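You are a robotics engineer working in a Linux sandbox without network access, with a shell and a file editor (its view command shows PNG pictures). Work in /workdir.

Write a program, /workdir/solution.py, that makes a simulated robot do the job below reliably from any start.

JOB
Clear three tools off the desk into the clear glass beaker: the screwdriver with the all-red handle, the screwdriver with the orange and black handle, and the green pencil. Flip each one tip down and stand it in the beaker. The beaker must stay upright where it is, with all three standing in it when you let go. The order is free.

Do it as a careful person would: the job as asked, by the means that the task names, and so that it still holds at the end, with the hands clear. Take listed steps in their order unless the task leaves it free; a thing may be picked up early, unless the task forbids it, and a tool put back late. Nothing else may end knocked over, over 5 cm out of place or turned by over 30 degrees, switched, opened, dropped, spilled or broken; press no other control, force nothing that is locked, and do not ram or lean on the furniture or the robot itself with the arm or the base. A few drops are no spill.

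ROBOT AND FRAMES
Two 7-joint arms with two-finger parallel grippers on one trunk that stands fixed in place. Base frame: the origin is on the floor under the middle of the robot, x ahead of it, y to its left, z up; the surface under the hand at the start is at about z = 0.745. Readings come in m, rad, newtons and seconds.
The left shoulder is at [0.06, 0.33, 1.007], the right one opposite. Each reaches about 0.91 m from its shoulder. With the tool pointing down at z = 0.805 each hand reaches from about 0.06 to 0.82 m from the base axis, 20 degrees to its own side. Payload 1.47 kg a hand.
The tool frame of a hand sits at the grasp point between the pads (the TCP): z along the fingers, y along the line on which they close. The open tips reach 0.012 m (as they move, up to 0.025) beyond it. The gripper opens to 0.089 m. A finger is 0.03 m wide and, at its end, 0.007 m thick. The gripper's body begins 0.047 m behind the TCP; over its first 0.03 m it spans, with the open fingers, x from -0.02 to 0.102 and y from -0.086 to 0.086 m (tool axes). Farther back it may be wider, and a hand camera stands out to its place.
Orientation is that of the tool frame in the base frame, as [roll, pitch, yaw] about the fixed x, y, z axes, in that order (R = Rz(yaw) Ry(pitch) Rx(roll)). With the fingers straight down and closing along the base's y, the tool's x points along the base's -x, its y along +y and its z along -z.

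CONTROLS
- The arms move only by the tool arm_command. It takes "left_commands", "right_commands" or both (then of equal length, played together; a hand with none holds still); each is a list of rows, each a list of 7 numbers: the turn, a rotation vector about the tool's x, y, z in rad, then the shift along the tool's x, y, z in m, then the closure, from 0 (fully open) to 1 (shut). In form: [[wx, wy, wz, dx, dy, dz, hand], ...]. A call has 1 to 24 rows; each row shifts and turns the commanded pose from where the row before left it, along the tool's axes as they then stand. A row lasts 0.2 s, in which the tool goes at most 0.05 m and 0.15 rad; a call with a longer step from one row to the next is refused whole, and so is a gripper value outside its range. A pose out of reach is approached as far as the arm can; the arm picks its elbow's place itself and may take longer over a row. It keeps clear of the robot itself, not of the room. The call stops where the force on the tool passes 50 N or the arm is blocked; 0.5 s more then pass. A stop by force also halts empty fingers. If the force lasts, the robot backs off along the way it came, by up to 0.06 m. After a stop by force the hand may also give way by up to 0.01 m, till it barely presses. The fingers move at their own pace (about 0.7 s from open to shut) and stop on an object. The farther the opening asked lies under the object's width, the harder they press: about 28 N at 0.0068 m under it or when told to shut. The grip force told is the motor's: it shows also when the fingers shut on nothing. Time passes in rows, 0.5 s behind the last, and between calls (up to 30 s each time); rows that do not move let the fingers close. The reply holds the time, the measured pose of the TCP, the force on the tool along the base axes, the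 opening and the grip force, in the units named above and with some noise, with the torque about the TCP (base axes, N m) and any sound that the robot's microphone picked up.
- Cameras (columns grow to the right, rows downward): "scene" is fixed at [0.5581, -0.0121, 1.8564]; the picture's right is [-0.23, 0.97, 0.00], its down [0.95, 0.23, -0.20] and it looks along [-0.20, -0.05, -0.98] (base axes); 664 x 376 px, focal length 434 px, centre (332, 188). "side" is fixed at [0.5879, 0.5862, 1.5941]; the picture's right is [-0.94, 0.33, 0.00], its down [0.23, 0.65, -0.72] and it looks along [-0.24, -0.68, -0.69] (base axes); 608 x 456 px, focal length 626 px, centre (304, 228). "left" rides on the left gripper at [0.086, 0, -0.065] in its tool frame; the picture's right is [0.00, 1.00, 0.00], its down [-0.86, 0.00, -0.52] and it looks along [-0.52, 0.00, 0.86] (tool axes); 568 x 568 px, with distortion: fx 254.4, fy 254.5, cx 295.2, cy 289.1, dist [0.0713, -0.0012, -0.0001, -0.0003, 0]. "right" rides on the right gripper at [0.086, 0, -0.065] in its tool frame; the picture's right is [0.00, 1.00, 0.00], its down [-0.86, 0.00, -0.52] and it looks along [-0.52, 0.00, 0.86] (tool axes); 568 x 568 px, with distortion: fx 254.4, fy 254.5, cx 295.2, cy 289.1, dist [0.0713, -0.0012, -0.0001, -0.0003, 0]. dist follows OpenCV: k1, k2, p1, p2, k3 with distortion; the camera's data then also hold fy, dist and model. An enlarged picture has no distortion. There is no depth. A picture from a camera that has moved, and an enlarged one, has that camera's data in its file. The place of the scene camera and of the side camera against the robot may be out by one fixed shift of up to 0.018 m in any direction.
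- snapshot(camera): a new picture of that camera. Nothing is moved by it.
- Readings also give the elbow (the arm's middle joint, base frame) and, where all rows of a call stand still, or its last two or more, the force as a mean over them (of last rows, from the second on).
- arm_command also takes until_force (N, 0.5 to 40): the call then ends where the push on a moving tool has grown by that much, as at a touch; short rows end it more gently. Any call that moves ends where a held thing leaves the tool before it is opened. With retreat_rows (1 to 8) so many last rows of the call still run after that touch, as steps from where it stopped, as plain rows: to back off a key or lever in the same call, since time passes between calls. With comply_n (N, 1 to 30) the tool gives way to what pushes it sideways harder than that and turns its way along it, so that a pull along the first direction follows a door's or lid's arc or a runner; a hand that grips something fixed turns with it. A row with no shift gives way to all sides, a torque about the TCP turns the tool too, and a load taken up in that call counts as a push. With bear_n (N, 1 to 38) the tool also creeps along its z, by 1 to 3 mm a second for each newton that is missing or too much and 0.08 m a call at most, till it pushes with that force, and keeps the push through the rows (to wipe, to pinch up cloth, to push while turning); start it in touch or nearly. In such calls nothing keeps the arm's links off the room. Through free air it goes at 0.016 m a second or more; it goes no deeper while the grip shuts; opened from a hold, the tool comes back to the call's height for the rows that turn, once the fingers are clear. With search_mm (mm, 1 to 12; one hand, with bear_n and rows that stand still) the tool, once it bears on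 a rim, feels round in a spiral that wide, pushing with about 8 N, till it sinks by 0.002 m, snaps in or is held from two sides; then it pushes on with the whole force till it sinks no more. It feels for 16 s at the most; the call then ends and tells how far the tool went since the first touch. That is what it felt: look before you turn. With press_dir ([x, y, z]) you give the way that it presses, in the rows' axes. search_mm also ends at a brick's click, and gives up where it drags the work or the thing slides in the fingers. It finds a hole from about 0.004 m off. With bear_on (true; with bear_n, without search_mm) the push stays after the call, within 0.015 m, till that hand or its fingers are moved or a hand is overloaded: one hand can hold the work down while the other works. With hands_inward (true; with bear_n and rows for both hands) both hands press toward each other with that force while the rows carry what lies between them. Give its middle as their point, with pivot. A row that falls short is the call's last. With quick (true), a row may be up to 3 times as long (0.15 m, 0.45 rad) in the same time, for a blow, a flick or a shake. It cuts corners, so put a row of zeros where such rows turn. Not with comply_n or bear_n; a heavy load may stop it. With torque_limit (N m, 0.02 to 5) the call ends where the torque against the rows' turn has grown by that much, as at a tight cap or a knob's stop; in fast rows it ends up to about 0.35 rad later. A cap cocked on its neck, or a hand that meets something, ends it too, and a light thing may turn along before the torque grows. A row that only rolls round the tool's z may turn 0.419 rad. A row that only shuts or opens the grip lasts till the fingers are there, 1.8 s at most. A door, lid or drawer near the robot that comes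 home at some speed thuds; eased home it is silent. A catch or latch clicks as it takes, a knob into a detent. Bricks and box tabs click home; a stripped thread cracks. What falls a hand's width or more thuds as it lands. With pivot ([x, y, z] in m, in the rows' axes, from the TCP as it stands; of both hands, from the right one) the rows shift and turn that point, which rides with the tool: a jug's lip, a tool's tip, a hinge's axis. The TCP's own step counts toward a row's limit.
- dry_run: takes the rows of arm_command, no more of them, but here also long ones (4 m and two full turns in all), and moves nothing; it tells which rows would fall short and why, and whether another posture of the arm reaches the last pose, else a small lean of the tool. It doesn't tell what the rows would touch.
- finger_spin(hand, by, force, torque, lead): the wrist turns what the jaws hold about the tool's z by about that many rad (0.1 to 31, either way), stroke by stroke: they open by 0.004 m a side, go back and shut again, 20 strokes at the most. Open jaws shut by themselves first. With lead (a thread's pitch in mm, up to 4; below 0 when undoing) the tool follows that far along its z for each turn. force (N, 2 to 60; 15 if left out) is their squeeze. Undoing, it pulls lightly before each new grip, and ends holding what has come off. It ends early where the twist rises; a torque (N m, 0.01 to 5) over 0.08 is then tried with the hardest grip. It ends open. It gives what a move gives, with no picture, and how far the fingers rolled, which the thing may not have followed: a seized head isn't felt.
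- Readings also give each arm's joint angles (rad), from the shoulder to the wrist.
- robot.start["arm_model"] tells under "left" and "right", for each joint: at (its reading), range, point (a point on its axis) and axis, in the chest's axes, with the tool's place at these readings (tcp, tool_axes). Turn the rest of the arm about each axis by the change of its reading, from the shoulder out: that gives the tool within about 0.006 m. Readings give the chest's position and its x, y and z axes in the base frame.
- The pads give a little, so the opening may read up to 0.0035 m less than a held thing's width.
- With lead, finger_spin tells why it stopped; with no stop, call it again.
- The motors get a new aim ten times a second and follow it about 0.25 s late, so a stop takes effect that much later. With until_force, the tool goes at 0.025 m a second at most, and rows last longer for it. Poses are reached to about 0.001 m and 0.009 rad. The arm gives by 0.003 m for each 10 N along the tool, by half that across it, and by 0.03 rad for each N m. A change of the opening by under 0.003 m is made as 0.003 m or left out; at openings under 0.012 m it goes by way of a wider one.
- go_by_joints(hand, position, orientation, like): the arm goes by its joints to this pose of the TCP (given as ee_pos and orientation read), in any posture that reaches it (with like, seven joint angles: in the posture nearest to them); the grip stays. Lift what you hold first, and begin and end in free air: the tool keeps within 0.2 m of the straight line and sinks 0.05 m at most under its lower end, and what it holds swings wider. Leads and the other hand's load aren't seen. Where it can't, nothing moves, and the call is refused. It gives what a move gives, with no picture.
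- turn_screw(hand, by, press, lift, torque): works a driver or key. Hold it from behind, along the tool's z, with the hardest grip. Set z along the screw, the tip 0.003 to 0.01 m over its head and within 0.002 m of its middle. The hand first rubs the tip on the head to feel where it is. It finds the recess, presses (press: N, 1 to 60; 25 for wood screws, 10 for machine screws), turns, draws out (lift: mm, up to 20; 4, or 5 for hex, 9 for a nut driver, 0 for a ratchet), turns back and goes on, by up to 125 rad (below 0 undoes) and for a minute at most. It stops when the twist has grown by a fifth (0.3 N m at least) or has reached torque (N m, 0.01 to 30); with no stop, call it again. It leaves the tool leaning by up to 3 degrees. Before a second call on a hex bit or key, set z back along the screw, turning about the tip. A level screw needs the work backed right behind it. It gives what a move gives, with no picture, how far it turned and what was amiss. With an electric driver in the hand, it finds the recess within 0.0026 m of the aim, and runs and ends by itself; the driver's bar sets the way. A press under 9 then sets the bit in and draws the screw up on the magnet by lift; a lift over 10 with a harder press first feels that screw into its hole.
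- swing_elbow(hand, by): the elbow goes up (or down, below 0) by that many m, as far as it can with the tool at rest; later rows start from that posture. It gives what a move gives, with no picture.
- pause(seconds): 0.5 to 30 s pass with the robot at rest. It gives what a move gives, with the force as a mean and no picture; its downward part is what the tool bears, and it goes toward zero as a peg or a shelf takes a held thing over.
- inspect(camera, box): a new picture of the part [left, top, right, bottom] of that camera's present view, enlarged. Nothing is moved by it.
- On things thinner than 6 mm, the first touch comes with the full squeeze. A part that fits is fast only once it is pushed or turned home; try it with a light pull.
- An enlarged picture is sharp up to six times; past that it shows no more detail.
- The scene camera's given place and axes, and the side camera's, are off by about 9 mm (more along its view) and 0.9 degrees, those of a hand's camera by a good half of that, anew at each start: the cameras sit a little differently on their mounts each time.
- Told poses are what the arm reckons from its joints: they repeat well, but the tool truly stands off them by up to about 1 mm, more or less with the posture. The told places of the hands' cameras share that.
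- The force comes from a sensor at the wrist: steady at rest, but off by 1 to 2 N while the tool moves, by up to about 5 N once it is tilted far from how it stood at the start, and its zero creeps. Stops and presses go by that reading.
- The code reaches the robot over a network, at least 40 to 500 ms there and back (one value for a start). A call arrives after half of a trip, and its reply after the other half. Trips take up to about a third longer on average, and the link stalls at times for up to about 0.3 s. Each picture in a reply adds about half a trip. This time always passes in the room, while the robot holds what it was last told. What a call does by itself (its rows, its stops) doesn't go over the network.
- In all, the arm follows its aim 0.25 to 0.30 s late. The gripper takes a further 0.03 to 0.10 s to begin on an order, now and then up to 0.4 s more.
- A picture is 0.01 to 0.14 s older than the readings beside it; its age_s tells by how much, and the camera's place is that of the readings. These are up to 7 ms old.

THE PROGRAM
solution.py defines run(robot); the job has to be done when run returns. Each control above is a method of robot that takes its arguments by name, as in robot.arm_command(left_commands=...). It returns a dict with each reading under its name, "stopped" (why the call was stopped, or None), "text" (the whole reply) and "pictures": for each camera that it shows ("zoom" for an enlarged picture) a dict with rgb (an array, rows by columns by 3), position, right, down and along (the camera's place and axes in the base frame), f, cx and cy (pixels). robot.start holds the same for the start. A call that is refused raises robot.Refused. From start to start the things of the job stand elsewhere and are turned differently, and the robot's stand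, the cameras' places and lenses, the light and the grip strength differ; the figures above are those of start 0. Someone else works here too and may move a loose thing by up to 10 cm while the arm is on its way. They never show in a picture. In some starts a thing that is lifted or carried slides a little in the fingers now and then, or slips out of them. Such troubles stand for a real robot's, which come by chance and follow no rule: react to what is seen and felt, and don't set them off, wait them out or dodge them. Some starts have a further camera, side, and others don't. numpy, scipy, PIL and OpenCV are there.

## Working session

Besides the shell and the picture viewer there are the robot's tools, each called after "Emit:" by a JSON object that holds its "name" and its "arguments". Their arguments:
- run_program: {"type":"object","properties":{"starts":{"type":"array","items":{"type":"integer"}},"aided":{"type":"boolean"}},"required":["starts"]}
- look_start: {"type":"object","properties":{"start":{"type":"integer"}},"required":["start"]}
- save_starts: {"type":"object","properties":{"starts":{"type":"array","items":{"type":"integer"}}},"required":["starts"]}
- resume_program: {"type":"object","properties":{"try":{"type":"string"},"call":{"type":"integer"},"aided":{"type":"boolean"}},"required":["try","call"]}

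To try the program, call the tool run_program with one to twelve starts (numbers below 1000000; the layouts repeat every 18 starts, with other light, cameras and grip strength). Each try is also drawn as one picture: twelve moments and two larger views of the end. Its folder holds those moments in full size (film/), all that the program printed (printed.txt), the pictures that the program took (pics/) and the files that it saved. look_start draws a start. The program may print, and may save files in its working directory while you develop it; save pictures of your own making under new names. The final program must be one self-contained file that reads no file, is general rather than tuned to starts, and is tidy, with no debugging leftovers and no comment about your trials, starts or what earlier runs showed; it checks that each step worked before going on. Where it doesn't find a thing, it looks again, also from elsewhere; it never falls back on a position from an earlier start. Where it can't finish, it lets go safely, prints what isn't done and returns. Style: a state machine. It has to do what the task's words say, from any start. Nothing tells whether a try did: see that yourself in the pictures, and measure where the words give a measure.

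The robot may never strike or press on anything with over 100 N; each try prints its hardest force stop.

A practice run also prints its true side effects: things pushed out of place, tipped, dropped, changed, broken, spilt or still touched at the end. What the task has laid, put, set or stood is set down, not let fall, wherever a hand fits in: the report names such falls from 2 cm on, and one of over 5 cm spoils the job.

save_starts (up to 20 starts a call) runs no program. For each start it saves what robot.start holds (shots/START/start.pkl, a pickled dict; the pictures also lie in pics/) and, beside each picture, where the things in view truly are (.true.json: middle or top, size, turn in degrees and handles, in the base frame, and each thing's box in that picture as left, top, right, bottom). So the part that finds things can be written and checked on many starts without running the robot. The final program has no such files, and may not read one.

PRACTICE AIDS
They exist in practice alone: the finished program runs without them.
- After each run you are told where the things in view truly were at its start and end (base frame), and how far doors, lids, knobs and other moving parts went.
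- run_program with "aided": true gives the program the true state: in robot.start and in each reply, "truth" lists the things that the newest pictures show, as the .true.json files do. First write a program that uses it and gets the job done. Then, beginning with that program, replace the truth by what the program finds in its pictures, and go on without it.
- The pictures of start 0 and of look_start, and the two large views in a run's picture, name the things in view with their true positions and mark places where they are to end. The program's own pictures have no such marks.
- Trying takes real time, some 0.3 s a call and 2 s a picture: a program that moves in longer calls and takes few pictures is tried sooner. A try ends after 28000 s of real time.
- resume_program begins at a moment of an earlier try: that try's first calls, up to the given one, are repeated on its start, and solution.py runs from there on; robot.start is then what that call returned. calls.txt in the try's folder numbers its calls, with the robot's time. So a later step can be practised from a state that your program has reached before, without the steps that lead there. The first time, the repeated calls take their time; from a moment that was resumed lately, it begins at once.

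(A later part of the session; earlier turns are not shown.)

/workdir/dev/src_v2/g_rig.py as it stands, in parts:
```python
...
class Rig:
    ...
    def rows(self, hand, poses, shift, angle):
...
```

View /workdir/dev/m.png

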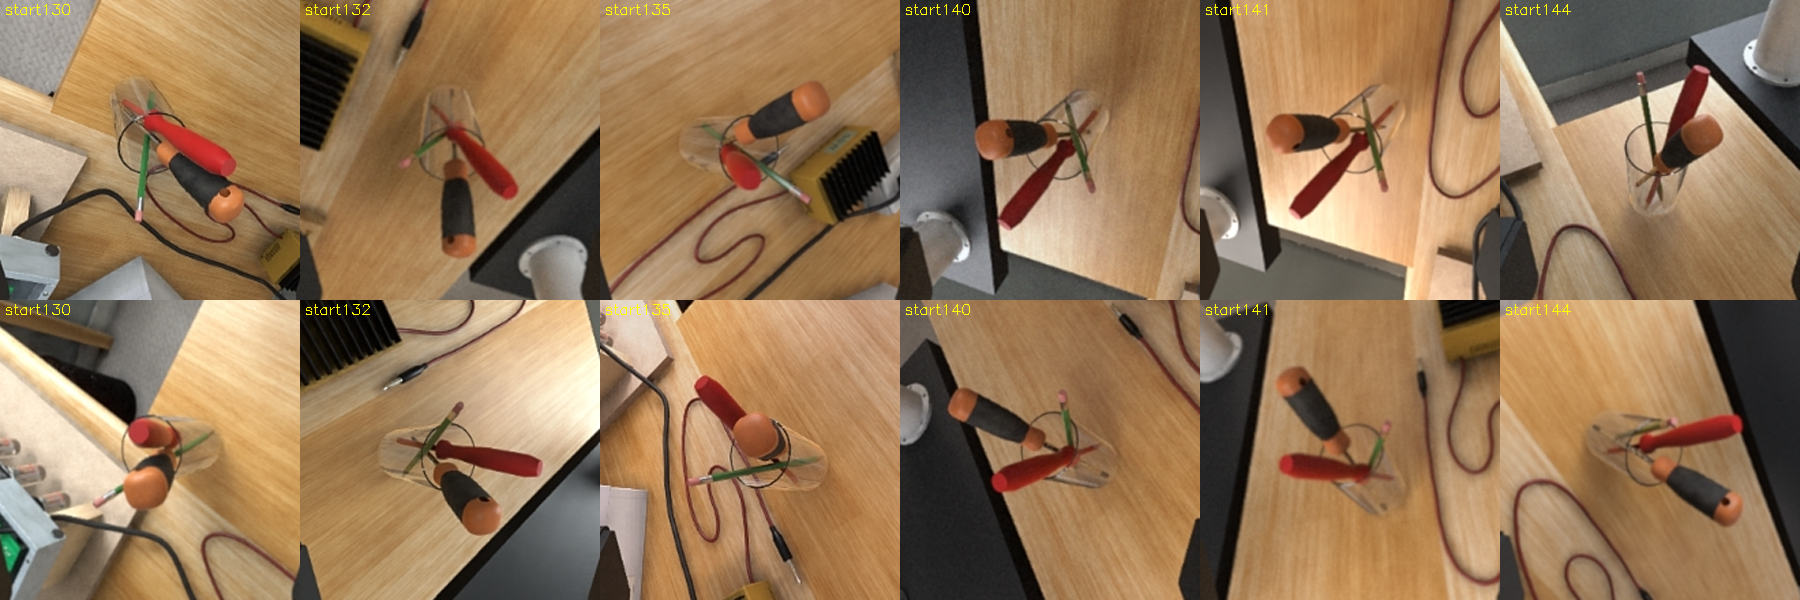

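```bash
cd /workdir; sed -n 1,200p runs/028_start140/debug.txt | cut -c1-210 | sed -n 18,85p; sed -n 135,240p runs/028_start140/calls.txt | cut -c1-200 | grep -n -i "stopp\|left the" 
```

```text
    watch True [ 0.1266 -0.0004  0.0846] [-0.9152 -0.0062 -0.403 ] gre err [-0.2 -1.3 -1. ] lean 20 az -1 (true tilt 70 foot 0.87) beaker err [0.7 0.4] marks [0.95 0.87] [0.81, 0.23]
    watch True [ 0.1269 -0.0003  0.0845] [-0.9151 -0.0047 -0.4032] gre err [-0.6 -0.3 -0.8] lean 21 az 0 (true tilt 69 foot 0.819) beaker err [0.8 0. ] marks [0.91 0.85] [0.77, 0.34]
   call 67 stopped: stopped in row 12 (left hand): the force on the tool changed by as much as was asked; the  [0.3, 0.2, 0.0] 0.0077
[insert] calls 58-67 t=128 cpu=2.8 mem=433
    choice [-0.0032  0.0147  0.0072  1.5721 -0.0108  0.0049] tip [-0.0142  0.008  -0.0019] cost [0.198]
[release] calls 68-71 t=134 cpu=0.1 mem=433
[check] calls 72-80 t=144 cpu=1.5 mem=433
    beaker err [0.8 0. ] ['gre err [ 0.6 -0.   1.5] lean 28 az -11 (true tilt 63 foot 0.752)']
[choose] calls 81-80 t=144 cpu=3.7 mem=433
    ora left [-30.   0.] 0.155 0.057 1 gap 0.0399 carries 3
    again ora err [-2.2  4.8 -1.7] lean 87 az 120 (true tilt 0 foot 0.745) q 0.74 d 0.0045
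[reach] calls 81-86 t=157 cpu=0.3 mem=433
    again None None
   TROUBLE take Trouble('the orange and black screwdriver is not seen under the hand')
[take] calls 87-90 t=163 cpu=0.2 mem=433
[recover] calls 91-92 t=168 cpu=0.1 mem=433
[survey] calls 93-114 t=201 cpu=13.0 mem=433
    [ 0.3412 -0.0086  0.755 ] beaker err [0.2 0.4] ['ora err [-1.9  0.9 -2.5] lean 87 az 122 (true tilt 0 foot 0.745)', 'red err [-2.5  1.4 -0.8] lean 90 az -167 (true tilt 90 foot 0.74)'] standing ['gre err [-
[choose] calls 115-114 t=201 cpu=1.8 mem=433
    ora left [30.  0.] 0.16 0.057 1 gap 0.0468 carries 0
    again ora err [-1.7  1.7 -2.3] lean 88 az 121 (true tilt 0 foot 0.745) q 0.78 d 0.0022
[reach] calls 115-123 t=230 cpu=0.3 mem=433
    again ora err [-1.1  1.9 -2.4] lean 88 az 121 (true tilt 0 foot 0.745) q 0.74 d 0.0011
    again ora err [-1.3  2.4 -2.9] lean 87 az 121 (true tilt 0 foot 0.745) q 0.81 d 0.0014
[take] calls 124-131 t=243 cpu=0.4 mem=433
    gap 0.0336 held [0.1375 0.     0.1056] [-0.842  -0.     -0.5395]
    lift from [0.25  0.356 0.775] shift [0.043 0.025 0.015] cpu 0.0
   call 133 stopped: stopped in row 6 (left hand): the held thing left the tool; the commanded pose is now the  [0.0, 0.0, 0.1] 0.0
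   TROUBLE lift Trouble('the left hand did not get through (stopped in row 6 (left hand): the held thing left the tool; the commanded pose is now the measured one)')
[lift] calls 132-133 t=247 cpu=0.1 mem=433
[recover] calls 134-135 t=251 cpu=0.1 mem=433
[survey] calls 136-160 t=289 cpu=12.6 mem=442
    [ 0.3412 -0.0084  0.755 ] beaker err [0.2 0.6] ['ora err [-4.3 -0.3 -2.2] lean 87 az 118 (true tilt 43 foot 0.735)', 'red err [-2.7  1.5 -0.5] lean 90 az -167 (true tilt 90 foot 0.74)'] standing ['gre err [
[choose] calls 161-160 t=289 cpu=1.5 mem=442
    ora left [30. -4.] 0.16 0.057 1 gap 0.0467 carries 0
   !! swing left True off 0.08 [-0.44 -0.67 -0.19  2.23 -0.12  1.57 -2.17] [-1.04 -0.82  0.23  2.59  0.62  1.65 -2.01] [-0.96 -0.81  0.17  2.59  0.58  1.62 -1.97]
    again ora err [-3.8 -0.1 -3.1] lean 88 az 118 (true tilt 43 foot 0.735) q 0.67 d 0.0028
[reach] calls 161-167 t=313 cpu=0.3 mem=442
    again ora err [-3.7  0.3 -2. ] lean 87 az 118 (true tilt 43 foot 0.735) q 0.50 d 0.0026
    again ora err [-4.   0.5 -2.1] lean 87 az 118 (true tilt 43 foot 0.735) q 0.65 d 0.0014
[take] calls 168-175 t=326 cpu=0.4 mem=442
    gap 0.0341 held [ 0.1368 -0.      0.1084] [-0.8373  0.     -0.5468]
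    lift from [0.288 0.378 0.779] shift [0.001 0.    0.015] cpu 0.0
   call 177 stopped: stopped in row 9 (left hand): the held thing left the tool; the commanded pose is now the  [-0.4, 0.2, 0.3] 0.0
   TROUBLE lift Trouble('the left hand did not get through (stopped in row 9 (left hand): the held thing left the tool; the commanded pose is now the measured one)')
[lift] calls 176-177 t=330 cpu=0.0 mem=442
[recover] calls 178-179 t=333 cpu=0.1 mem=442
[survey] calls 180-204 t=370 cpu=12.6 mem=442
    [ 0.3411 -0.0084  0.755 ] beaker err [0.1 0.6] ['ora err [0.9 2.7 3.5] lean 87 az 118 (true tilt 137 foot 0.722)', 'red err [-2.   1.4 -0.6] lean 90 az -167 (true tilt 90 foot 0.74)'] standing ['gre err [-0
[choose] calls 205-204 t=370 cpu=1.8 mem=442
    ora left [30. -4.] 0.16 0.057 1 gap 0.0467 carries 0
    again ora err [1.4 2.9 2.9] lean 88 az 118 (true tilt 137 foot 0.722) q 0.78 d 0.0033
[reach] calls 205-212 t=396 cpu=0.3 mem=442
    again ora err [1.2 3.4 3.2] lean 88 az 119 (true tilt 137 foot 0.722) q 0.59 d 0.0014
    again ora err [1.5 3.8 4.1] lean 87 az 118 (true tilt 137 foot 0.722) q 0.68 d 0.0026
[take] calls 213-220 t=409 cpu=0.4 mem=442
    gap 0.0341 held [ 0.1367 -0.      0.1074] [-0.8366  0.     -0.5478]
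    lift from [0.24  0.379 0.778] shift [ 0.044 -0.025  0.015] cpu 0.1
   call 222 stopped: stopped in row 4 (left hand): the held thing left the tool; the commanded pose is now the  [-0.2, 0.5, 0.5] 0.0
   TROUBLE lift Trouble('the left hand did not get through (stopped in row 4 (left hand): the held thing left the tool; the commanded pose is now the measured one)')
[lift] calls 221-222 t=413 cpu=0.1 mem=442
[recover] calls 223-224 t=418 cpu=0.1 mem=442
[survey] calls 225-252 t=459 cpu=12.6 mem=442
    [ 0.3411 -0.0085  0.755 ] beaker err [0.1 0.5] ['ora err [-0.1  4.   1.2] lean 86 az 143 (true tilt 101 foot 0.731)', 'red err [-2.9  1.4 -0.5] lean 90 az -167 (true tilt 90 foot 0.74)'] standing ['gre err 
[choose] calls 253-252 t=459 cpu=3.2 mem=442
    ora left [-30.  -4.] 0.155 0.057 -1 gap 0.0467 carries 3
    again ora err [ 0.3  4.  -0.2] lean 87 az 143 (true tilt 101 foot 0.731) q 0.74 d 0.0032
[reach] calls 253-259 t=488 cpu=0.3 mem=442
```

View /workdir/runs/028_start140/film.png

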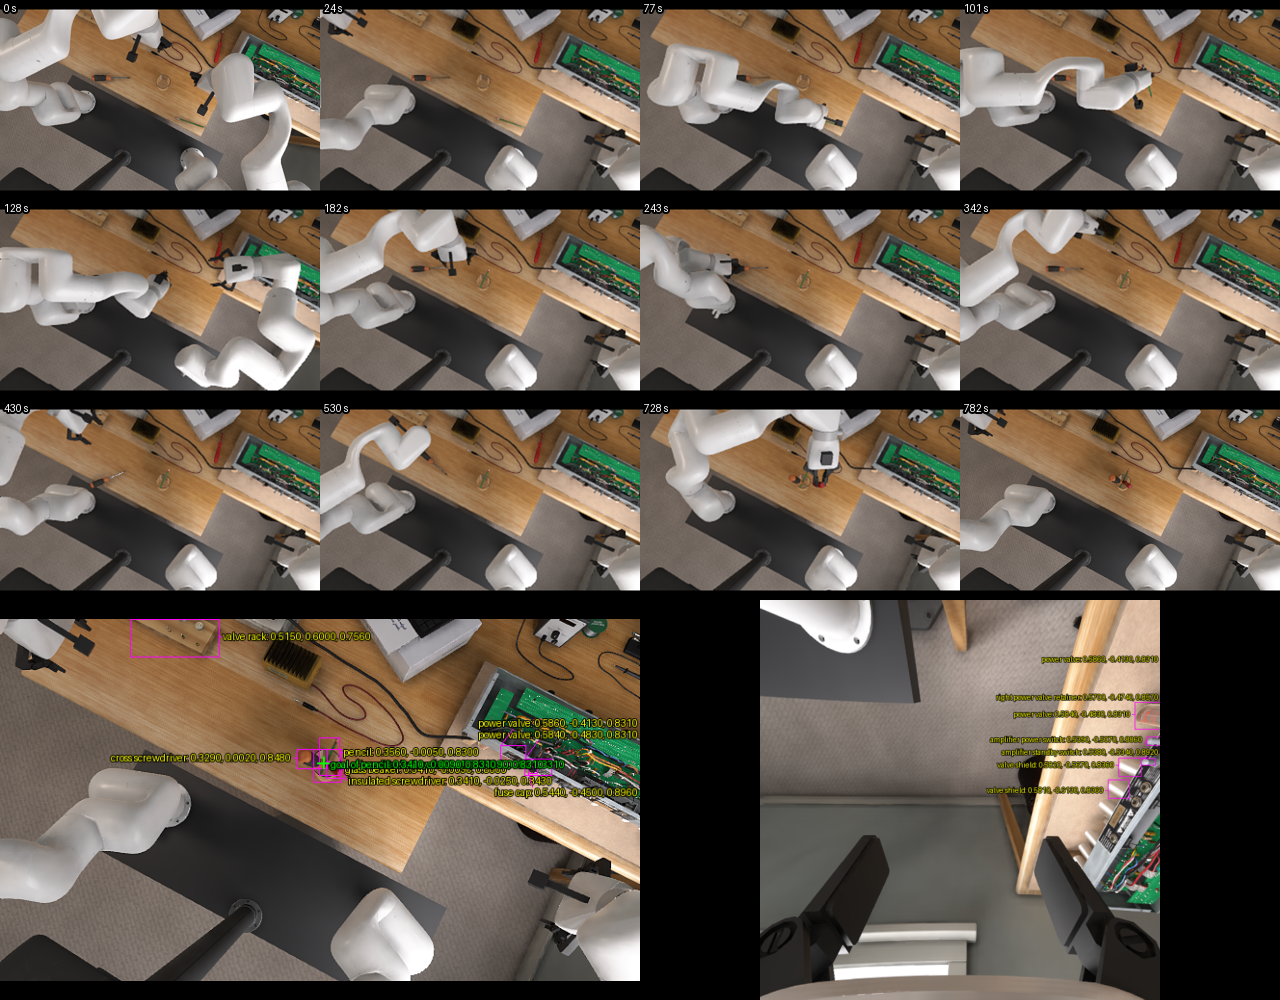

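```bash
cd /workdir; cat > dev/t59.py <<'E'
import glob,re,collections
tab=collections.defaultdict(lambda:[0,0]);rows=[]
for f in sorted(glob.glob('runs/*/debug.txt')):
    cur=None
    for l in open(f):
        m=re.match(r'\s+(gre|ora|red) (left|right) \[\s*(-?[\d.]+)\s+(-?[\d.]+)\s*\] ([\d.]+) ([\d.]+)',l)
        if m:cur=dict(run=f.split('/')[1],kind=m[1],hand=m[2],tilt=float(m[3]),roll=float(m[4]),place=float(m[5]),gap=None,slip=None)
        m=re.match(r'\s+gap ([\d.]+) held',l)
        if m and cur:cur['gap']=float(m[1]);rows.append(cur)
        if cur and cur['gap'] and ('left the tool' in l or 'no longer held' in l) and 'TROUBLE' in l:cur['slip']=l.split()[1]
for r in rows:
    k=(r['kind'],r['tilt']);tab[k][0]+=1;tab[k][1]+=bool(r['slip'])
for k in sorted(tab):print(k,tab[k])
print('--- slips')
for r in rows:
    if r['slip']:print(*r.values())
print('--- orange gaps without slip',sorted(r['gap'] for r in rows if r['kind']=='ora' and not r['slip']))
E
python3 dev/t59.py
```

```text
('gre', 0.0) [4, 1]
('gre', 10.0) [16, 1]
('gre', 15.0) [3, 0]
('gre', 20.0) [52, 5]
('ora', -30.0) [5, 0]
('ora', -10.0) [2, 1]
('ora', 0.0) [1, 0]
('ora', 15.0) [22, 1]
('ora', 20.0) [8, 0]
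('ora', 25.0) [8, 1]
('ora', 30.0) [27, 6]
('ora', 35.0) [4, 0]
('red', -10.0) [21, 0]
('red', 0.0) [24, 0]
('red', 10.0) [10, 1]
('red', 15.0) [7, 0]
('red', 20.0) [1, 0]
('red', 25.0) [3, 0]
('red', 30.0) [51, 0]
--- slips
010_start27 ora right 30.0 0.0 0.16 0.0337 lift
010_start29 ora left 30.0 0.0 0.16 0.0333 lift
011_start38 ora right 30.0 0.0 0.16 0.0336 lift
012_start51 gre right 20.0 0.0 0.14 0.0077 lift
012_start62 ora left 15.0 -4.0 0.152 0.0328 lift
015_start66 gre right 20.0 0.0 0.14 0.0075 lift
016_start76 gre left 0.0 0.0 0.09 0.007 set_aside
016_start76 ora left 25.0 0.0 0.16 0.0335 lift
016_start81 gre left 10.0 0.0 0.14 0.0077 carry
019_start91 gre right 20.0 0.0 0.14 0.0077 lift
019_start93 ora left -10.0 0.0 0.155 0.0337 lift
023_start112 gre left 20.0 0.0 0.14 0.0076 lift
023_start121 red right 10.0 -4.0 0.115 0.0228 set_aside
027_start123 gre right 20.0 0.0 0.14 0.0076 lift
028_start140 ora left 30.0 0.0 0.16 0.0336 lift
028_start140 ora left 30.0 -4.0 0.16 0.0341 lift
028_start140 ora left 30.0 -4.0 0.16 0.0341 lift
--- orange gaps without slip [0.03, 0.03, 0.03, 0.0326, 0.0327, 0.0327, 0.0331, 0.0331, 0.0331, 0.0332, 0.0332, 0.0333, 0.0333, 0.0333, 0.0333, 0.0333, 0.0333, 0.0333, 0.0333, 0.0333, 0.0333, 0.0333, 0.0333, 0.0333, 0.0333, 0.0335, 0.0335, 0.0335, 0.0335, 0.0335, 0.0335, 0.0335, 0.0335, 0.0336, 0.0336, 0.0336, 0.0336, 0.0336, 0.0336, 0.0336, 0.0336, 0.0336, 0.0336, 0.0336, 0.0336, 0.0336, 0.0336, 0.0336, 0.0336, 0.0336, 0.0336, 0.0337, 0.0337, 0.0337, 0.0337, 0.0337, 0.0337, 0.0337, 0.0337, 0.0337, 0.0339, 0.0339, 0.0339, 0.0339, 0.034, 0.034, 0.0341, 0.0347]
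```

```bash
cd /workdir; cat > dev/t60.py <<'E'
import glob,re,collections,numpy as np
out=collections.defaultdict(list)
vec=lambda s:[np.array(v.split(),float) for v in re.findall(r'\[([^\]]*)\]',s)]
for f in sorted(glob.glob('runs/0[12]*/debug.txt')):
    cur=None;a=None
    for l in open(f):
        m=re.match(r'\s+(gre|ora|red) (left|right) \[\s*(-?[\d.]+)\s+(-?[\d.]+)\s*\] ([\d.]+) ([\d.]+)',l)
        if m:cur=(m[1],float(m[3]));a=None
        if re.match(r'\s+gap ([\d.]+) held',l):a=vec(l)[:2]
        if l.startswith('    held') and a is not None:
            b=vec(l)[:2];out[cur].append(round(np.degrees(np.arccos(min(1,a[1]@b[1]/np.linalg.norm(a[1])/np.linalg.norm(b[1])))),1));a=None
for k in sorted(out):
    if k[0]=='ora':print(k,sorted(map(float,out[k])))
E
python3 dev/t60.py
```

```text
('ora', -30.0) [0.0, 0.0, 0.0, 0.4, 16.8]
('ora', -10.0) [4.5]
('ora', 0.0) [0.5]
('ora', 15.0) [0.2, 0.5, 0.6, 0.8, 0.8, 0.8, 0.8, 0.9, 1.0, 1.5, 1.6, 1.6, 1.7, 1.7, 1.7, 1.8, 1.9, 1.9, 2.0, 2.3, 2.3]
('ora', 20.0) [0.8, 1.3, 1.3, 1.4, 1.7, 2.0, 2.1, 2.6]
('ora', 25.0) [0.7, 0.9, 1.6, 2.8, 3.1, 3.1, 3.5]
('ora', 30.0) [0.5, 0.6, 0.6, 0.7, 0.7, 0.7, 1.0, 1.0, 1.3, 1.4, 1.5, 1.6, 1.7, 1.7, 1.8, 1.9, 2.0, 2.3, 2.5, 3.2, 3.7]
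('ora', 35.0) [0.2, 0.7, 0.8, 1.1]
```

```bash
cd /workdir; dev/build.sh; python3 -m pyflakes solution.py 2>&1 | head; awk 'length>120' solution.py; grep -n -i "debug\|truth\|pickle\|open(\|start [0-9]\|trial\b\|TODO" solution.py; cat src/c_arm.py; sed -n 60,219p src/d_camera.py
```

```text
1858 solution.py
python3.13: No module named pyflakes


# ------------------------------------------------------------------ the robot's body

def finger_reach(gap):
    """How far the finger tips stand beyond the TCP; they swing forward as they shut."""
    return np.sqrt(0.055 ** 2 - (gap / 2 - 0.009) ** 2) - 0.030


def hand_balls(gap):
    """The gripper and its camera in the tool frame; the first FINGER_BALLS are the finger plates."""
    tip, half = finger_reach(gap), gap / 2
    rows = [(x, side * (half + out), tip - back, radius) for side in (-1, 1) for x in (-0.01, 0.0, 0.01)
            for out, back, radius in ((0.004, 0.005, 0.006), (0.007, 0.017, 0.0075), (0.007, 0.029, 0.0075))]
    for side in (-1, 1):
        knuckle, back = 0.0435 + 0.39 * gap, 0.069 + 0.17 * gap
        rows += [(x, side * (half + 0.007), tip - 0.045, 0.011) for x in (-0.006, 0.006)]
        rows += [(0, side * (half + 0.023), tip - 0.059, 0.011), (0, side * knuckle, tip - back, 0.011),
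                 (0, side * (knuckle / 2 + 0.02), -0.074, 0.012), (0, side * 0.026, -0.072, 0.027),
                 (0, side * 0.021, -0.1, 0.031), (0, side * 0.012, -0.13, 0.038)]
        rows += [(x, side * y, -0.057, 0.011) for x in (-0.013, 0.013) for y in (0.013, 0.042)]
    rows += [(0, 0, -0.072, 0.027), (-0.043, 0, -0.1, 0.026), (0.046, 0, -0.117, 0.009), (0.06, 0, -0.108, 0.009),
             (0.074, 0, -0.098, 0.009), (0.092, 0, -0.078, 0.022), (0, 0, -0.165, 0.046), (0, 0, -0.205, 0.042),
             (0, 0, -0.245, 0.045)]
    rows = np.array(rows)
    return Balls(rows[:, :3], rows[:, 3])


FINGER_BALLS = 18


class Arm:
    """Kinematics of one arm, from the model that the robot gives."""

    def __init__(self, start, hand):
        model = start["arm_model"][hand]
        origin, axes = np.array(start["chest position"]), np.array(start["chest axes"])
        self.zero = np.array(model["at"])
        self.low, self.high = np.array(model["range"]).T
        self.points = origin + np.array(model["point"]) @ axes
        self.axes = unit(np.array(model["axis"]) @ axes)
        self.tcp = origin + np.array(model["tcp"]) @ axes
        self.tool = Rotation.from_matrix((np.array(model["tool_axes"]) @ axes).T).as_matrix()
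        upright, points, axes = self.forward(np.zeros((1, 7)))
        self.shoulder = points[0, 0]
        self.upper, self.fore = points[0, 3] - self.shoulder, points[0, 4] - points[0, 3]
        self.last, self.upright = upright.p[0] - points[0, 4], upright.R[0]
        self.signs = np.sign(axes[0].sum(1))

    def forward(self, joints):
        """Tool poses, and a point and the direction of each joint's axis, for rows of joint angles."""
        R, t = np.tile(np.eye(3), (len(joints), 1, 1)), np.zeros((len(joints), 3))
        points, axes = [], []
        for j in range(7):
            points.append(R @ self.points[j] + t)
            axes.append(R @ self.axes[j])
            R = R @ turn(self.axes[j], joints[:, j] - self.zero[j])
            t = points[-1] - R @ self.points[j]
        return Pose(R @ self.tcp + t, R @ self.tool), np.stack(points, 1), np.stack(axes, 1)

    def pose(self, joints):
        return self.forward(joints[None])[0][0]

    def postures(self, pose, margin=0.2):
        """All sets of joint angles that reach the pose, in steps of the last joint (closed form)."""
        side = np.array([0.0, 1.0, 0.0])
        roll = np.tile(np.arange(self.low[6] + margin, self.high[6] - margin, 0.06), 2)
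        branch = np.repeat([1.0, -1.0], len(roll) // 2)
        wrist_axes = pose.R @ self.upright.T @ turn(UP, -roll)
        reach = pose.p - wrist_axes @ self.last - self.shoulder
        a, b = np.linalg.norm(self.upper), np.linalg.norm(self.fore)
        cosine = ((reach ** 2).sum(1) - a * a - b * b) / (2 * a * b)
        bend = (np.arccos(np.clip(cosine, -1, 1)) + np.arctan2(self.upper[0], self.upper[2])
                - np.arctan2(self.fore[0], self.fore[2]))
        folded = self.upper + turn(side, bend) @ self.fore
        slant = bend - np.arctan2(folded[:, 0], folded[:, 2])
        along, hinge = unit(reach), wrist_axes[:, :, 1]
        share = (along * hinge).sum(1)
        across = hinge - share[:, None] * along
        swivel = -share / (np.linalg.norm(across, axis=1) * np.tan(slant) + 1e-12)
        across = unit(across)
        sine = branch * np.sqrt(np.maximum(1 - swivel ** 2, 0))
        out = swivel[:, None] * across + sine[:, None] * np.cross(along, across)
        forearm = np.cos(slant)[:, None] * along + np.sin(slant)[:, None] * out
        elbow_axis = np.cross(along, out)
        fore_axes = np.stack([np.cross(elbow_axis, forearm), elbow_axis, forearm], -1)
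        U, W = fore_axes @ turn(side, -bend), np.swapaxes(fore_axes, 1, 2) @ wrist_axes
        joints = np.stack([np.arctan2(U[:, 1, 2], U[:, 0, 2]), np.arccos(np.clip(U[:, 2, 2], -1, 1)),
                           np.arctan2(U[:, 2, 1], -U[:, 2, 0]), bend, np.arctan2(-W[:, 0, 1], W[:, 1, 1]),
                           np.arctan2(-W[:, 2, 0], W[:, 2, 2]), roll], 1)
        joints = joints[(np.abs(cosine) < 0.93) & (np.abs(swivel) < 1)]
        mirrored = wrap(joints * [1, -1, 1, 1, 1, 1, 1] + [np.pi, 0, np.pi, 0, 0, 0, 0])
        joints = np.concatenate([joints, mirrored]) * self.signs
        return joints[self.room_left(joints) > margin]

    def room_left(self, joints):
        return np.minimum(joints - self.low, self.high - joints).min(-1)

    def awkwardness(self, joints):
        """Low for a raised elbow, an unturned wrist and joints far from their ends."""
        near_end = np.maximum(0.6 - np.minimum(joints - self.low, self.high - joints), 0)
        return (0.25 * joints[:, 0] ** 2 + 0.6 * joints[:, 2] ** 2 + 0.1 * joints[:, 4] ** 2
                + 1.5 * np.maximum(0.5 - joints[:, 5], 0) + 4 * (near_end ** 2).sum(1))

    def follow(self, joints, poses):
        """Joint angles (postures x poses x 7) along a tool path, and which postures get through smoothly."""
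        track, fine = [], np.ones(len(joints), bool)
        for pose in poses:
            before = joints
            for _ in range(3):
                tool, points, axes = self.forward(joints)
                error = np.c_[pose.p - tool.p, 0.3 * rotvec(pose.R @ np.swapaxes(tool.R, 1, 2))]
                J = np.concatenate([np.cross(axes, tool.p[:, None] - points), 0.3 * axes], 2)
                damped = np.swapaxes(J, 1, 2) @ J + 1e-4 * np.eye(6)
                joints = joints + (J @ np.linalg.solve(damped, error[..., None]))[..., 0]
            fine &= (np.linalg.norm(error, axis=1) < 0.002) & (np.abs(joints - before).max(1) < 0.35)
            track.append(joints)
        return np.stack(track, 1), fine

    def links(self, joints):
        """Tool poses and the spheres of the links; the first WRIST_BALLS lie beyond the forearm's bend."""
        tool, points, axes = self.forward(joints)
        shoulder, top, elbow, wrist = points[:, 0], points[:, 2], points[:, 3], points[:, 4]
        knee = wrist + axes[:, 4] * ((elbow - wrist) * axes[:, 4]).sum(1, keepdims=True)
        neck = tool.p - 0.22 * tool.R[:, :, 2]
        chain = [(wrist, neck, 0.5, 0.05), (wrist, knee, 0.0, 0.062), (wrist, knee, 0.2, 0.055),
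                 (wrist, knee, 0.4, 0.055), (wrist, knee, 0.6, 0.06), (wrist, knee, 0.8, 0.07),
                 (knee, elbow, 0.5, 0.08), (knee, elbow, 1.0, 0.085), (top, shoulder, 0.2, 0.07),
                 (top, shoulder, 0.5, 0.07), (top, shoulder, 0.8, 0.09)]
        centres = np.stack([a + share * (b - a) for a, b, share, _ in chain], 1)
        return tool, Balls(centres, np.array([link[3] for link in chain]))

    def column(self):
        drops = np.array([0.0, 0.06, 0.12, 0.18, 0.24])
        return Balls(self.shoulder - drops[:, None] * UP, np.array([0.1, 0.08, 0.065, 0.065, 0.07]))


WRIST_BALLS = 4


def in_view(gap):
    """The parts of a hand that stand in its own camera's way."""
    balls = hand_balls(gap)
    palm = Balls(np.array([[0.012, y, -0.066] for y in np.linspace(-0.045, 0.045, 7)]), np.full(7, 0.029))
    return balls[balls.centres[:, 0] < 0.04] + palm
    def on_plane(self, pixels, height):
        eye, rays = self.rays(pixels)
        return eye + rays * (height - eye[2]) / np.minimum(rays[..., 2:], -1e-6)

    def inside(self, pixels, border=1):
        return ((pixels >= border) & (pixels <= self.size - 1 - border)).all(-1)

    def sample(self, image, points):
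        return look_up(image, self.project(points))

    def sees(self, points, others=NO_BALLS):
        """Which points lie in the picture with nothing known in front of them."""
        return self.inside(self.project(points)) & ~hidden(self.camera().p, points, self.body + self.own + others)

    def uncovered(self):
        """1 where the camera's own hand is not in the way."""
        if "uncovered" not in self.maps:
            grid = np.stack(np.meshgrid(np.arange(2, self.size[0], 4), np.arange(2, self.size[1], 4)), -1)
            eye, rays = self.rays(grid.astype(float))
            covered = hidden(eye, eye + unit(rays), Balls(self.own.centres, self.own.radii + 0.004))
            self.maps["uncovered"] = cv2.resize((~covered).astype(np.float32), tuple(self.size))
        return self.maps["uncovered"]

    def shades(self):
        """Log ratios red to green and green to blue, and the log brightness."""
        if "shades" not in self.maps:
            red, green, blue = np.moveaxis(np.log(cv2.GaussianBlur(self.rgb.astype(np.float32), (0, 0), 0.6) + 6), 2, 0)
            self.maps["shades"] = red - green, green - blue, np.maximum(red, green)
        return self.maps["shades"]

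    def tints(self):
        """The shades as differences from those of the desk."""
        return np.stack(self.shades(), -1) - self.lens.wood

    def wood(self):
        """1 where the picture shows bare wood."""
        if "wood" not in self.maps:
            warm, yellow, light = np.moveaxis(self.tints(), 2, 0)
            wood = (warm > -0.13) & (warm < 0.25) & (yellow > -0.22) & (yellow < 0.42) & (light > -1.3)
            wood = cv2.morphologyEx(wood.astype(np.uint8), cv2.MORPH_OPEN, np.ones((3, 3), np.uint8))
            self.maps["wood"] = wood * self.uncovered()
        return self.maps["wood"]

    def colours(self, blur):
        """How green, red, orange, pink and dark each pixel is, and its tints, as bytes, smoothed by so many pixels."""
        if blur not in self.maps:
            tints = self.tints()
            warm, yellow, light = np.moveaxis(tints, 2, 0)
            cues = np.stack([
                smoothstep(yellow - warm, 0.1, 0.4) * smoothstep(-warm, 0.1, 0.25) * smoothstep(warm, -1.3, -0.95),
                smoothstep(warm, 0.3, 0.65) * smoothstep(-yellow, -0.2, 0.0),
                smoothstep(warm, 0.06, 0.2) * smoothstep(-warm, -0.8, -0.55) * smoothstep(yellow, -0.25, -0.12)
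                * smoothstep(-yellow, -0.6, -0.4),
                smoothstep(warm - yellow, 0.17, 0.32) * smoothstep(warm, -0.1, 0.02) * smoothstep(-warm, -0.6, -0.4),
                smoothstep(-light, 0.35, 0.9) * smoothstep(-warm, -0.15, 0.05)], -1)
            images = 255 * cues, 128 + TINT_UNIT * tints * np.array([1, 1, 0.6], np.float32)
            self.maps[blur] = [np.clip(blurred(image, blur) + 0.5, 0, 255).astype(np.uint8) for image in images]
        return self.maps[blur]


def look_up(image, pixels):
    """The image's values at these pixels (at least two axes of them); zero outside."""
    flat = np.clip(pixels, -10, 1e4).astype(np.float32).reshape(len(pixels), -1, 2)
    values = cv2.remap(image, flat, None, cv2.INTER_LINEAR)
    return values.reshape(pixels.shape[:-1] + image.shape[2:]).astype(np.float32)


def hidden(eye, points, balls):
    """Which points have one of the spheres between them and the eye."""
    rays = points - eye
    length = np.linalg.norm(rays, axis=-1, keepdims=True)
    centres = balls.centres - eye
    along = (rays / length) @ centres.T
    return ((along > 0) & (along < length) & ((centres ** 2).sum(1) - along ** 2 < balls.radii ** 2)).any(-1)


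def plane_grid(low, high, step, height):
    x, y = np.meshgrid(np.arange(low[0], high[0], step), np.arange(low[1], high[1], step), indexing="ij")
    return np.stack([x, y, np.full_like(x, height)], -1)


def grain_map(picture, grid):
    """The wood's grain as seen from straight above, and where the picture shows bare wood."""
    warm, yellow, light = picture.shades()
    wood = ((warm > 0.08) & (warm < 0.6) & (yellow > 0.1) & (light > 4.2) & (light < 5.54)).astype(np.float32)
    valid = picture.sample(wood * picture.uncovered(), grid) > 0.9
    valid &= picture.camera().p[2] - DESK_Z > 0.65 * np.linalg.norm(grid - picture.camera().p, axis=-1)
    grey = picture.sample(np.log(picture.rgb.astype(np.float32).mean(2) + 6), grid)
    weight = valid.astype(np.float32)
    mean = cv2.GaussianBlur(grey * weight, (0, 0), 3) / (cv2.GaussianBlur(weight, (0, 0), 3) + 1e-6)
    return np.clip(cv2.GaussianBlur((grey - mean) * weight, (0, 0), 0.7), -0.08, 0.08), valid


def grain_matches(first, second, reach, half=22):
    """Patches of one grain map found again in another: place, shift, and a matrix of how sure the shift is."""
    found = []
    both = cv2.blur((first[1] & second[1]).astype(np.float32), (2 * half + 1,) * 2)
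    edge = half + reach
    for i in range(edge, both.shape[0] - edge, half):
        for j in range(edge, both.shape[1] - edge, half):
            if both[i, j] < 0.9:
                continue
            match = cv2.matchTemplate(second[0][i - edge:i + edge + 1, j - edge:j + edge + 1],
                                      first[0][i - half:i + half + 1, j - half:j + half + 1], cv2.TM_CCOEFF_NORMED)
            a, b = np.unravel_index(np.argmax(match), match.shape)
            if match[a, b] < 0.55 or min(a, b) == 0 or max(a, b) == 2 * reach:
                continue
            m = match[a - 1:a + 2, b - 1:b + 2].astype(float)
            slope = np.array([m[2, 1] - m[0, 1], m[1, 2] - m[1, 0]]) / 2
            twist = (m[0, 2] + m[2, 0] - m[0, 0] - m[2, 2]) / 4
            curve = np.array([[2 * m[1, 1] - m[0, 1] - m[2, 1], twist], [twist, 2 * m[1, 1] - m[1, 0] - m[1, 2]]])
            if np.linalg.eigvalsh(curve)[0] > 0.004:
                shift = np.array([a, b]) - reach + np.clip(np.linalg.solve(curve, slope), -1, 1)
                found.append(((i, j), shift, np.linalg.cholesky(curve).T))
    return found


def drift(camera, place):
    """How the place at which a ray meets the desk moves (x and y) with each part of the camera's offset."""
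    ray = place - camera.p
    moves = np.concatenate([camera.R.T, np.cross(camera.R.T, ray)])
    return (moves - ray * moves[:, 2:] / ray[2]).T[:2]


def calibrate(pictures, lenses):
    """Finds the offsets of the mounts, and the smaller ones of each picture, that make the desk's grain agree.

    Returns how many patches of it agree then.
    """
    step, count = 0.0013, 0
    grid = plane_grid((0.15, -0.42), (0.62, 0.62), step, DESK_Z)
    parts = [*lenses, *pictures]
    spread = np.repeat([[0.005, 0.009]] * len(lenses) + [[0.0007, 0.002]] * len(pictures), 3)
    for reach in (22, 8, 4):
        maps = [grain_map(picture, grid) for picture in pictures]
        slopes, shifts = [], []
        for (first, one), (second, another) in combinations(zip(pictures, maps), 2):
            for place, shift, sure in grain_matches(one, another, reach):
                slope = np.zeros((2, len(parts), 6))
                for picture, sign in ((first, 1), (second, -1)):
                    owners = [parts.index(picture.lens), parts.index(picture)]
                    slope[:, owners] += sign * drift(picture.camera(), grid[place])[:, None] / step
                slopes += list(4 * sure @ slope.reshape(2, -1))
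                shifts += list(4 * sure @ shift)
        if not slopes:
            break
        slopes, offsets = np.array(slopes), np.concatenate([part.offset for part in parts])
        shifts = shifts + slopes @ offsets
        for power in [0.5] * 15 + [1.0] * 15:
            weighted = slopes.T * (1 + (slopes @ offsets - shifts) ** 2) ** -power
            offsets = np.linalg.solve(weighted @ slopes + np.diag(4 / spread ** 2), weighted @ shifts)
        for part, offset in zip(parts, offsets.reshape(-1, 6)):
            part.offset = offset
        count = int((np.abs(slopes @ offsets - shifts) < 1).sum() // 2)
    for lens in lenses:
        shades = [np.stack([picture.sample(shade, grid)[valid] for shade in picture.shades()], 1)
                  for picture, (_, valid) in zip(pictures, maps) if picture.lens is lens]
        if sum(map(len, shades)) > 1000:
            lens.wood = np.median(np.concatenate(shades), 0)
    return count
```

```bash
cd /workdir; cat src/e_finding.py
```

```text
# ------------------------------------------------------------------ finding the tools

RANDOM = np.random.default_rng(1)


@cache
def probes(kind):
    """Where to compare a picture just inside and just outside the outlines of the tool's coloured bands.

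    Rows of place, side (+-1, or 0 at a band's end), way out along the axis (at an end), colour, weight.
    """
    rows = []
    for number, (start, end, colour) in enumerate(kind.bands):
        count = max(3, round((end - start) / 0.009))
        weight = (0.5 if colour in (DARK, PLAIN) else 1.0) * (2.0 if colour == ORANGE else 1.0)
        for place in start + (np.arange(count) + 0.5) * (end - start) / count:
            rows += [(place, side, 0, colour, weight) for side in (-1, 1)]
            if colour == GREEN:
                rows += [(place, side, 0, PLAIN, 0.3) for side in (-1, 1)]
        for place, way in ((start, -1), (end, 1)):
            inner = any(band[2] == colour and abs(band[(1 - way) // 2] - place) < 0.005
                        for band in kind.bands[:number] + kind.bands[number + 1:])
            if not inner and (colour != PLAIN or place in (0, kind.length)):
                rows.append((place, 0, way, colour, 2.5 * weight))
    place, side, way, colour, weight = np.array(rows).T
    return place, side, way, colour.astype(int), weight / weight.sum()


def probe_answers(rod, picture, blur):
    """For a stack of places of a tool: how well each probe agrees with the picture (1 at best)."""
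    place, side, way, colour, _ = probes(rod.kind)
    radius = rod.kind.radius(place)
    centres, axis = rod.points(place), rod.axis[:, None]
    view = picture.camera().p - centres
    across = np.cross(axis, view[:, :1])
    distance, height = np.linalg.norm(view, axis=-1), np.linalg.norm(across, axis=-1)
    across = across / height[..., None]
    step = (1.3 + 1.2 * blur) * np.maximum(distance / picture.focal[0], 0.0008)
    face = centres + (np.abs(way) * 0.8 * radius)[:, None] * np.cross(across, axis)
    along = (way * step * np.minimum(distance / height, 3))[..., None] * axis
    inner = picture.project(face + (side * np.maximum(radius - step, 0))[..., None] * across - along)
    outer = picture.project(face + (side * (radius + step))[..., None] * across + along)
    cues, tints = picture.colours(blur)
    plain, answers = colour == PLAIN, np.zeros(distance.shape)
    change = look_up(cues, inner[:, ~plain]) - look_up(cues, outer[:, ~plain])
    answers[:, ~plain] = change[:, np.arange(change.shape[1]), colour[~plain]] / 255
    if plain.any():
        change = look_up(tints, inner[:, plain]) - look_up(tints, outer[:, plain])
        answers[:, plain] = np.tanh(np.linalg.norm(change, axis=-1) / (0.35 * TINT_UNIT))
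    return answers * (picture.inside(inner) & picture.inside(outer))


def likeness(rod, pictures, blur=0):
    return sum(probe_answers(rod, picture, blur) @ probes(rod.kind)[4] for picture in pictures)


def evidence(rod, pictures, others=NO_BALLS):
    """For each picture: the share of the tool that should be in sight, and how well its colours are borne out."""
    place, _, _, colour, weight = probes(rod.kind)
    weight = weight * (colour < PINK) / weight[colour < PINK].sum()
    shares, marks = [], []
    for picture in pictures:
        seen = weight * picture.sees(rod.points(place), others)
        shares.append(seen.sum())
        marks.append(probe_answers(rod[None], picture, 0)[0] @ seen / max(seen.sum(), 0.3))
    return np.array(shares), np.array(marks)


def quality(rod, pictures, others=NO_BALLS):
    """Near 0 where the tool is not; over GOOD where the better half of the pictures show it there."""
    shares, marks = evidence(rod, pictures, others)
    marks = np.sort(marks[shares > 0.25])
    return float(marks[len(marks) // 2:].mean()) if len(marks) else 0.0


GOOD = 0.4


def climb(score, size, blurs, count=140):
    """Maximises score(trials, blur) from a unit normal spread by the cross-entropy method."""
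    mean, spread = np.zeros(size), np.eye(size)
    for blur in blurs:
        trials = mean + RANDOM.standard_normal((count, size)) @ np.linalg.cholesky(spread).T
        trials[0] = mean
        best = trials[np.argsort(-score(trials, blur))[:count // 8]]
        spread = 0.25 * spread + 0.75 * (best - mean).T @ (best - mean) / len(best) + 1e-6 * np.eye(size)
        mean = best.mean(0)
    return mean


def fit_rod(guess, pictures, pivot, shifts, tilts, penalty=lambda rod: 0):
    """Moves the guess onto the tool in the pictures; shifts and tilts are rows of likely errors about the pivot."""
    shifts, tilts = np.array(shifts), np.array(tilts)

    def moved(values):
        axis = unit(guess.axis + values[..., 3:] @ tilts)
        return Rod(guess.kind, guess.tip + pivot * (guess.axis - axis) + values[..., :3] @ shifts, axis)

    def score(trials, blur):
        return likeness(moved(trials), pictures, blur) - penalty(moved(trials)) - 0.006 * (trials ** 2).sum(1)

    return moved(climb(score, 5, (3, 3, 3, 1.5, 1.5, 1.5, 0, 0, 0, 0, 0, 0)))


def fit_lying(guess, pictures, doubt=0.005):
    side = unit(np.cross(UP, guess.axis))
    level = lying(guess.kind, guess.grip(), np.arctan2(guess.axis[1], guess.axis[0]))
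    return fit_rod(level, pictures, guess.kind.grips[0] - 0.03,
                   [2 * doubt * level.axis, doubt * side, 0.001 * UP], [12 * doubt * side, 0.015 * UP])


def search_lying(kind, pictures):
    """Looks all over the pictures for the tool lying on the desk."""
    start, end, colour = kind.bands[0]
    yaws = np.arange(0, 2 * np.pi, np.pi / 30)
    guesses = []
    for picture in pictures:
        cue = picture.colours(1.5)[0][..., colour] / 255 * picture.uncovered()
        labels = cv2.connectedComponents((cue > 0.3).astype(np.uint8))[1]
        sizes = np.bincount(labels.ravel())
        seeds = []
        for label in np.argsort(-sizes[1:])[:25] + 1:
            pixels = np.argwhere(labels == label)[:, ::-1].astype(float)
            places = picture.on_plane(pixels, DESK_Z + kind.height)
            if len(pixels) >= 12 and within_reach(places.mean(0)):
                seeds += [places.mean(0), *places[RANDOM.integers(len(places), size=3)]]
        if seeds:
            grips = np.array(seeds)[:, None] + (kind.grips[0] - (start + end) / 2) * heading(yaws)
            trials = lying(kind, grips.reshape(-1, 3), np.tile(yaws, len(seeds)))
            guesses += [trials[i] for i in np.argsort(-likeness(trials, [picture], 3))[:12]]
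    guesses.sort(key=lambda rod: -likeness(rod[None], pictures, 3)[0])
    distinct = []
    for guess in guesses:
        if len(distinct) < 4 and all(guess.distance_to(other) > 0.03 for other in distinct):
            distinct.append(guess)
    if not distinct:
        return None
    rod = max((fit_lying(guess, pictures, 0.008) for guess in distinct), key=lambda rod: likeness(rod[None], pictures))
    middle = rod.tip + (start + end) / 2 * rod.axis
    reverse = Rod(kind, middle + (start + end) / 2 * rod.axis, -rod.axis)
    rod = max((fit_lying(guess, pictures, 0.003) for guess in (rod, reverse)),
              key=lambda rod: likeness(rod[None], pictures))
    return rod if quality(rod, pictures) > GOOD else None


def fit_held(guess, pose, pictures):
    """Finds where the tool now sits in the fingers; the guess and the result are in the tool frame."""
    rod, sideways = guess.at(pose), pose.R[:, 1]
    pivot, outward = -guess.tip @ guess.axis, np.cross(rod.axis, sideways)
    fits = [fit_rod(rod, pictures, pivot, [slide * rod.axis, 0.003 * outward, 0.001 * sideways],
                    [swing * outward, 0.015 * sideways])
            for slide, swing in ((0.004, 0.04), (0.02, 0.3))]
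    return max(fits, key=lambda fit: likeness(fit[None], pictures) + 0.02 * (fit is fits[0])).seen_from(pose)


def search_standing(kind, beaker, pictures, guess=None):
    """The best match among the ways in which the tool can stand tip down in the beaker."""
    def spots(height):
        reach = BEAKER_INSIDE * np.sqrt(RANDOM.random((2500, 1)))
        return beaker + height * UP + reach * heading(RANDOM.uniform(0, 2 * np.pi, 2500))

    def unrest(rod):
        """0 for a tool that has its tip on the floor and leans on the rim."""
        place = (RIM_Z - rod.tip[:, 2:]) / rod.axis[:, 2:]
        out = np.linalg.norm((rod.tip + place * rod.axis - beaker)[:, :2], axis=1) + kind.radius(place[:, 0])
        misses = np.array([out - BEAKER_INSIDE, rod.tip[:, 2] - FLOOR_Z]) / 0.002
        return 0.05 * np.log1p(misses ** 2).sum(0)

    tips = spots(0)
    trials = Rod(kind, tips, unit(spots(RIM_Z - FLOOR_Z) - tips))
    guesses = [trials[i] for i in np.argsort(unrest(trials) - likeness(trials, pictures, 3))[:2]]
    guesses += [guess] if guess else []
    fits = [fit_rod(rod, pictures, 0.1, np.diag([0.003, 0.003, 0.002]), 0.05 * np.eye(3)[:2], unrest)
            for rod in guesses]
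    return max(fits, key=lambda rod: likeness(rod[None], pictures) - unrest(rod[None]))


def stands_in(rod, beaker):
    """Whether the tip is down on the beaker's floor and the tool leaves it through the rim."""
    ends = rod.points([0, (RIM_Z - rod.tip[2]) / max(rod.axis[2], 0.1)])
    return (np.linalg.norm(ends[:, :2] - beaker[:2], axis=1).max() < BEAKER_RADIUS + 0.003
            and abs(rod.tip[2] - FLOOR_Z) < 0.02)


def within_reach(place):
    return 0.1 < place[0] < 0.9 and abs(place[1]) < 0.7


# ------------------------------------------------------------------ finding the beaker

RIM_ANGLES = np.arange(0, 2 * np.pi, np.pi / 24)
RIM_RADIUS = 0.0342


def rim_points(centres, radius=RIM_RADIUS):
    return (centres * [1, 1, 0] + RIM_Z * UP)[..., None, :] + radius * heading(RIM_ANGLES)


def rim_answers(centres, picture, blur):
    """How much of a thin dark line the picture shows at each point of the rim, for a stack of beaker places."""
    if ("rim", blur) not in picture.maps:
        picture.maps["rim", blur] = blurred(picture.shades()[2], blur)
    light = picture.maps["rim", blur]
    ring = picture.project(rim_points(centres))
    tangent = unit(np.roll(ring, 1, -2) - np.roll(ring, -1, -2))
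    step = (2.0 + 1.5 * blur) * tangent[..., ::-1] * [1, -1]
    dip = np.minimum(look_up(light, ring + step), look_up(light, ring - step)) - look_up(light, ring)
    coloured = look_up(picture.colours(0)[0], ring)[..., RED] / 255
    return np.tanh(np.maximum(dip, 0) * (1 + blur) / 0.15) * (1 - coloured) * picture.inside(ring, 4)


def fit_beaker(guess, pictures, doubt=0.002):
    def moved(values):
        return guess + doubt * values @ np.eye(3)[:2]

    return moved(climb(lambda trials, blur: sum(rim_answers(moved(trials), picture, blur).mean(-1)
                                                for picture in pictures), 2, (1.5, 1.5, 0, 0, 0, 0), 80))


def beaker_quality(centre, pictures, others=NO_BALLS):
    marks = []
    for picture in pictures:
        seen = picture.sees(rim_points(centre), others)
        if seen.mean() > 0.3:
            marks.append(rim_answers(centre[None], picture, 0)[0][seen].sum() / max(seen.sum(), 0.6 * len(seen)))
    return float(np.sort(marks)[len(marks) // 2:].mean()) if marks else 0.0


def search_beaker(pictures, low=(0.14, -0.5), high=(0.7, 0.5)):
    """Looks for the ring of the rim at its known height."""
    step = 0.0012
    grid = plane_grid(low, high, step, RIM_Z)
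    away = np.hypot(*np.mgrid[-40:41, -40:41]) * step - RIM_RADIUS
    ring, flanks = np.exp(-(away / 0.0014) ** 2), np.exp(-((np.abs(away) - 0.006) / 0.003) ** 2)
    kernel = (ring / ring.sum() - flanks / flanks.sum()).astype(np.float32)
    votes = 0
    for picture in pictures:
        lines = cv2.morphologyEx(picture.shades()[2], cv2.MORPH_BLACKHAT, np.ones((5, 5), np.uint8))
        lines = np.tanh(lines / 0.2) * picture.uncovered() * (1 - picture.colours(0)[0][..., RED] / np.float32(255))
        votes = votes + np.maximum(cv2.filter2D(picture.sample(lines, grid), -1, kernel), 0) ** 1.5
    found = []
    for _ in range(4):
        i, j = np.unravel_index(np.argmax(votes), votes.shape)
        found.append(fit_beaker(grid[i, j] * [1, 1, 0] + FLOOR_Z * UP, pictures))
        votes[max(i - 8, 0):i + 9, max(j - 8, 0):j + 9] = 0
    centre = max(found, key=lambda centre: beaker_quality(centre, pictures))
    return centre if beaker_quality(centre, pictures) > GOOD else None
```

```bash
cd /workdir; cp solution.py dev/solution_v2.py; md5sum solution.py
```

```text
ae245b270e9af0dcc49592f38f4630e4  solution.py
```

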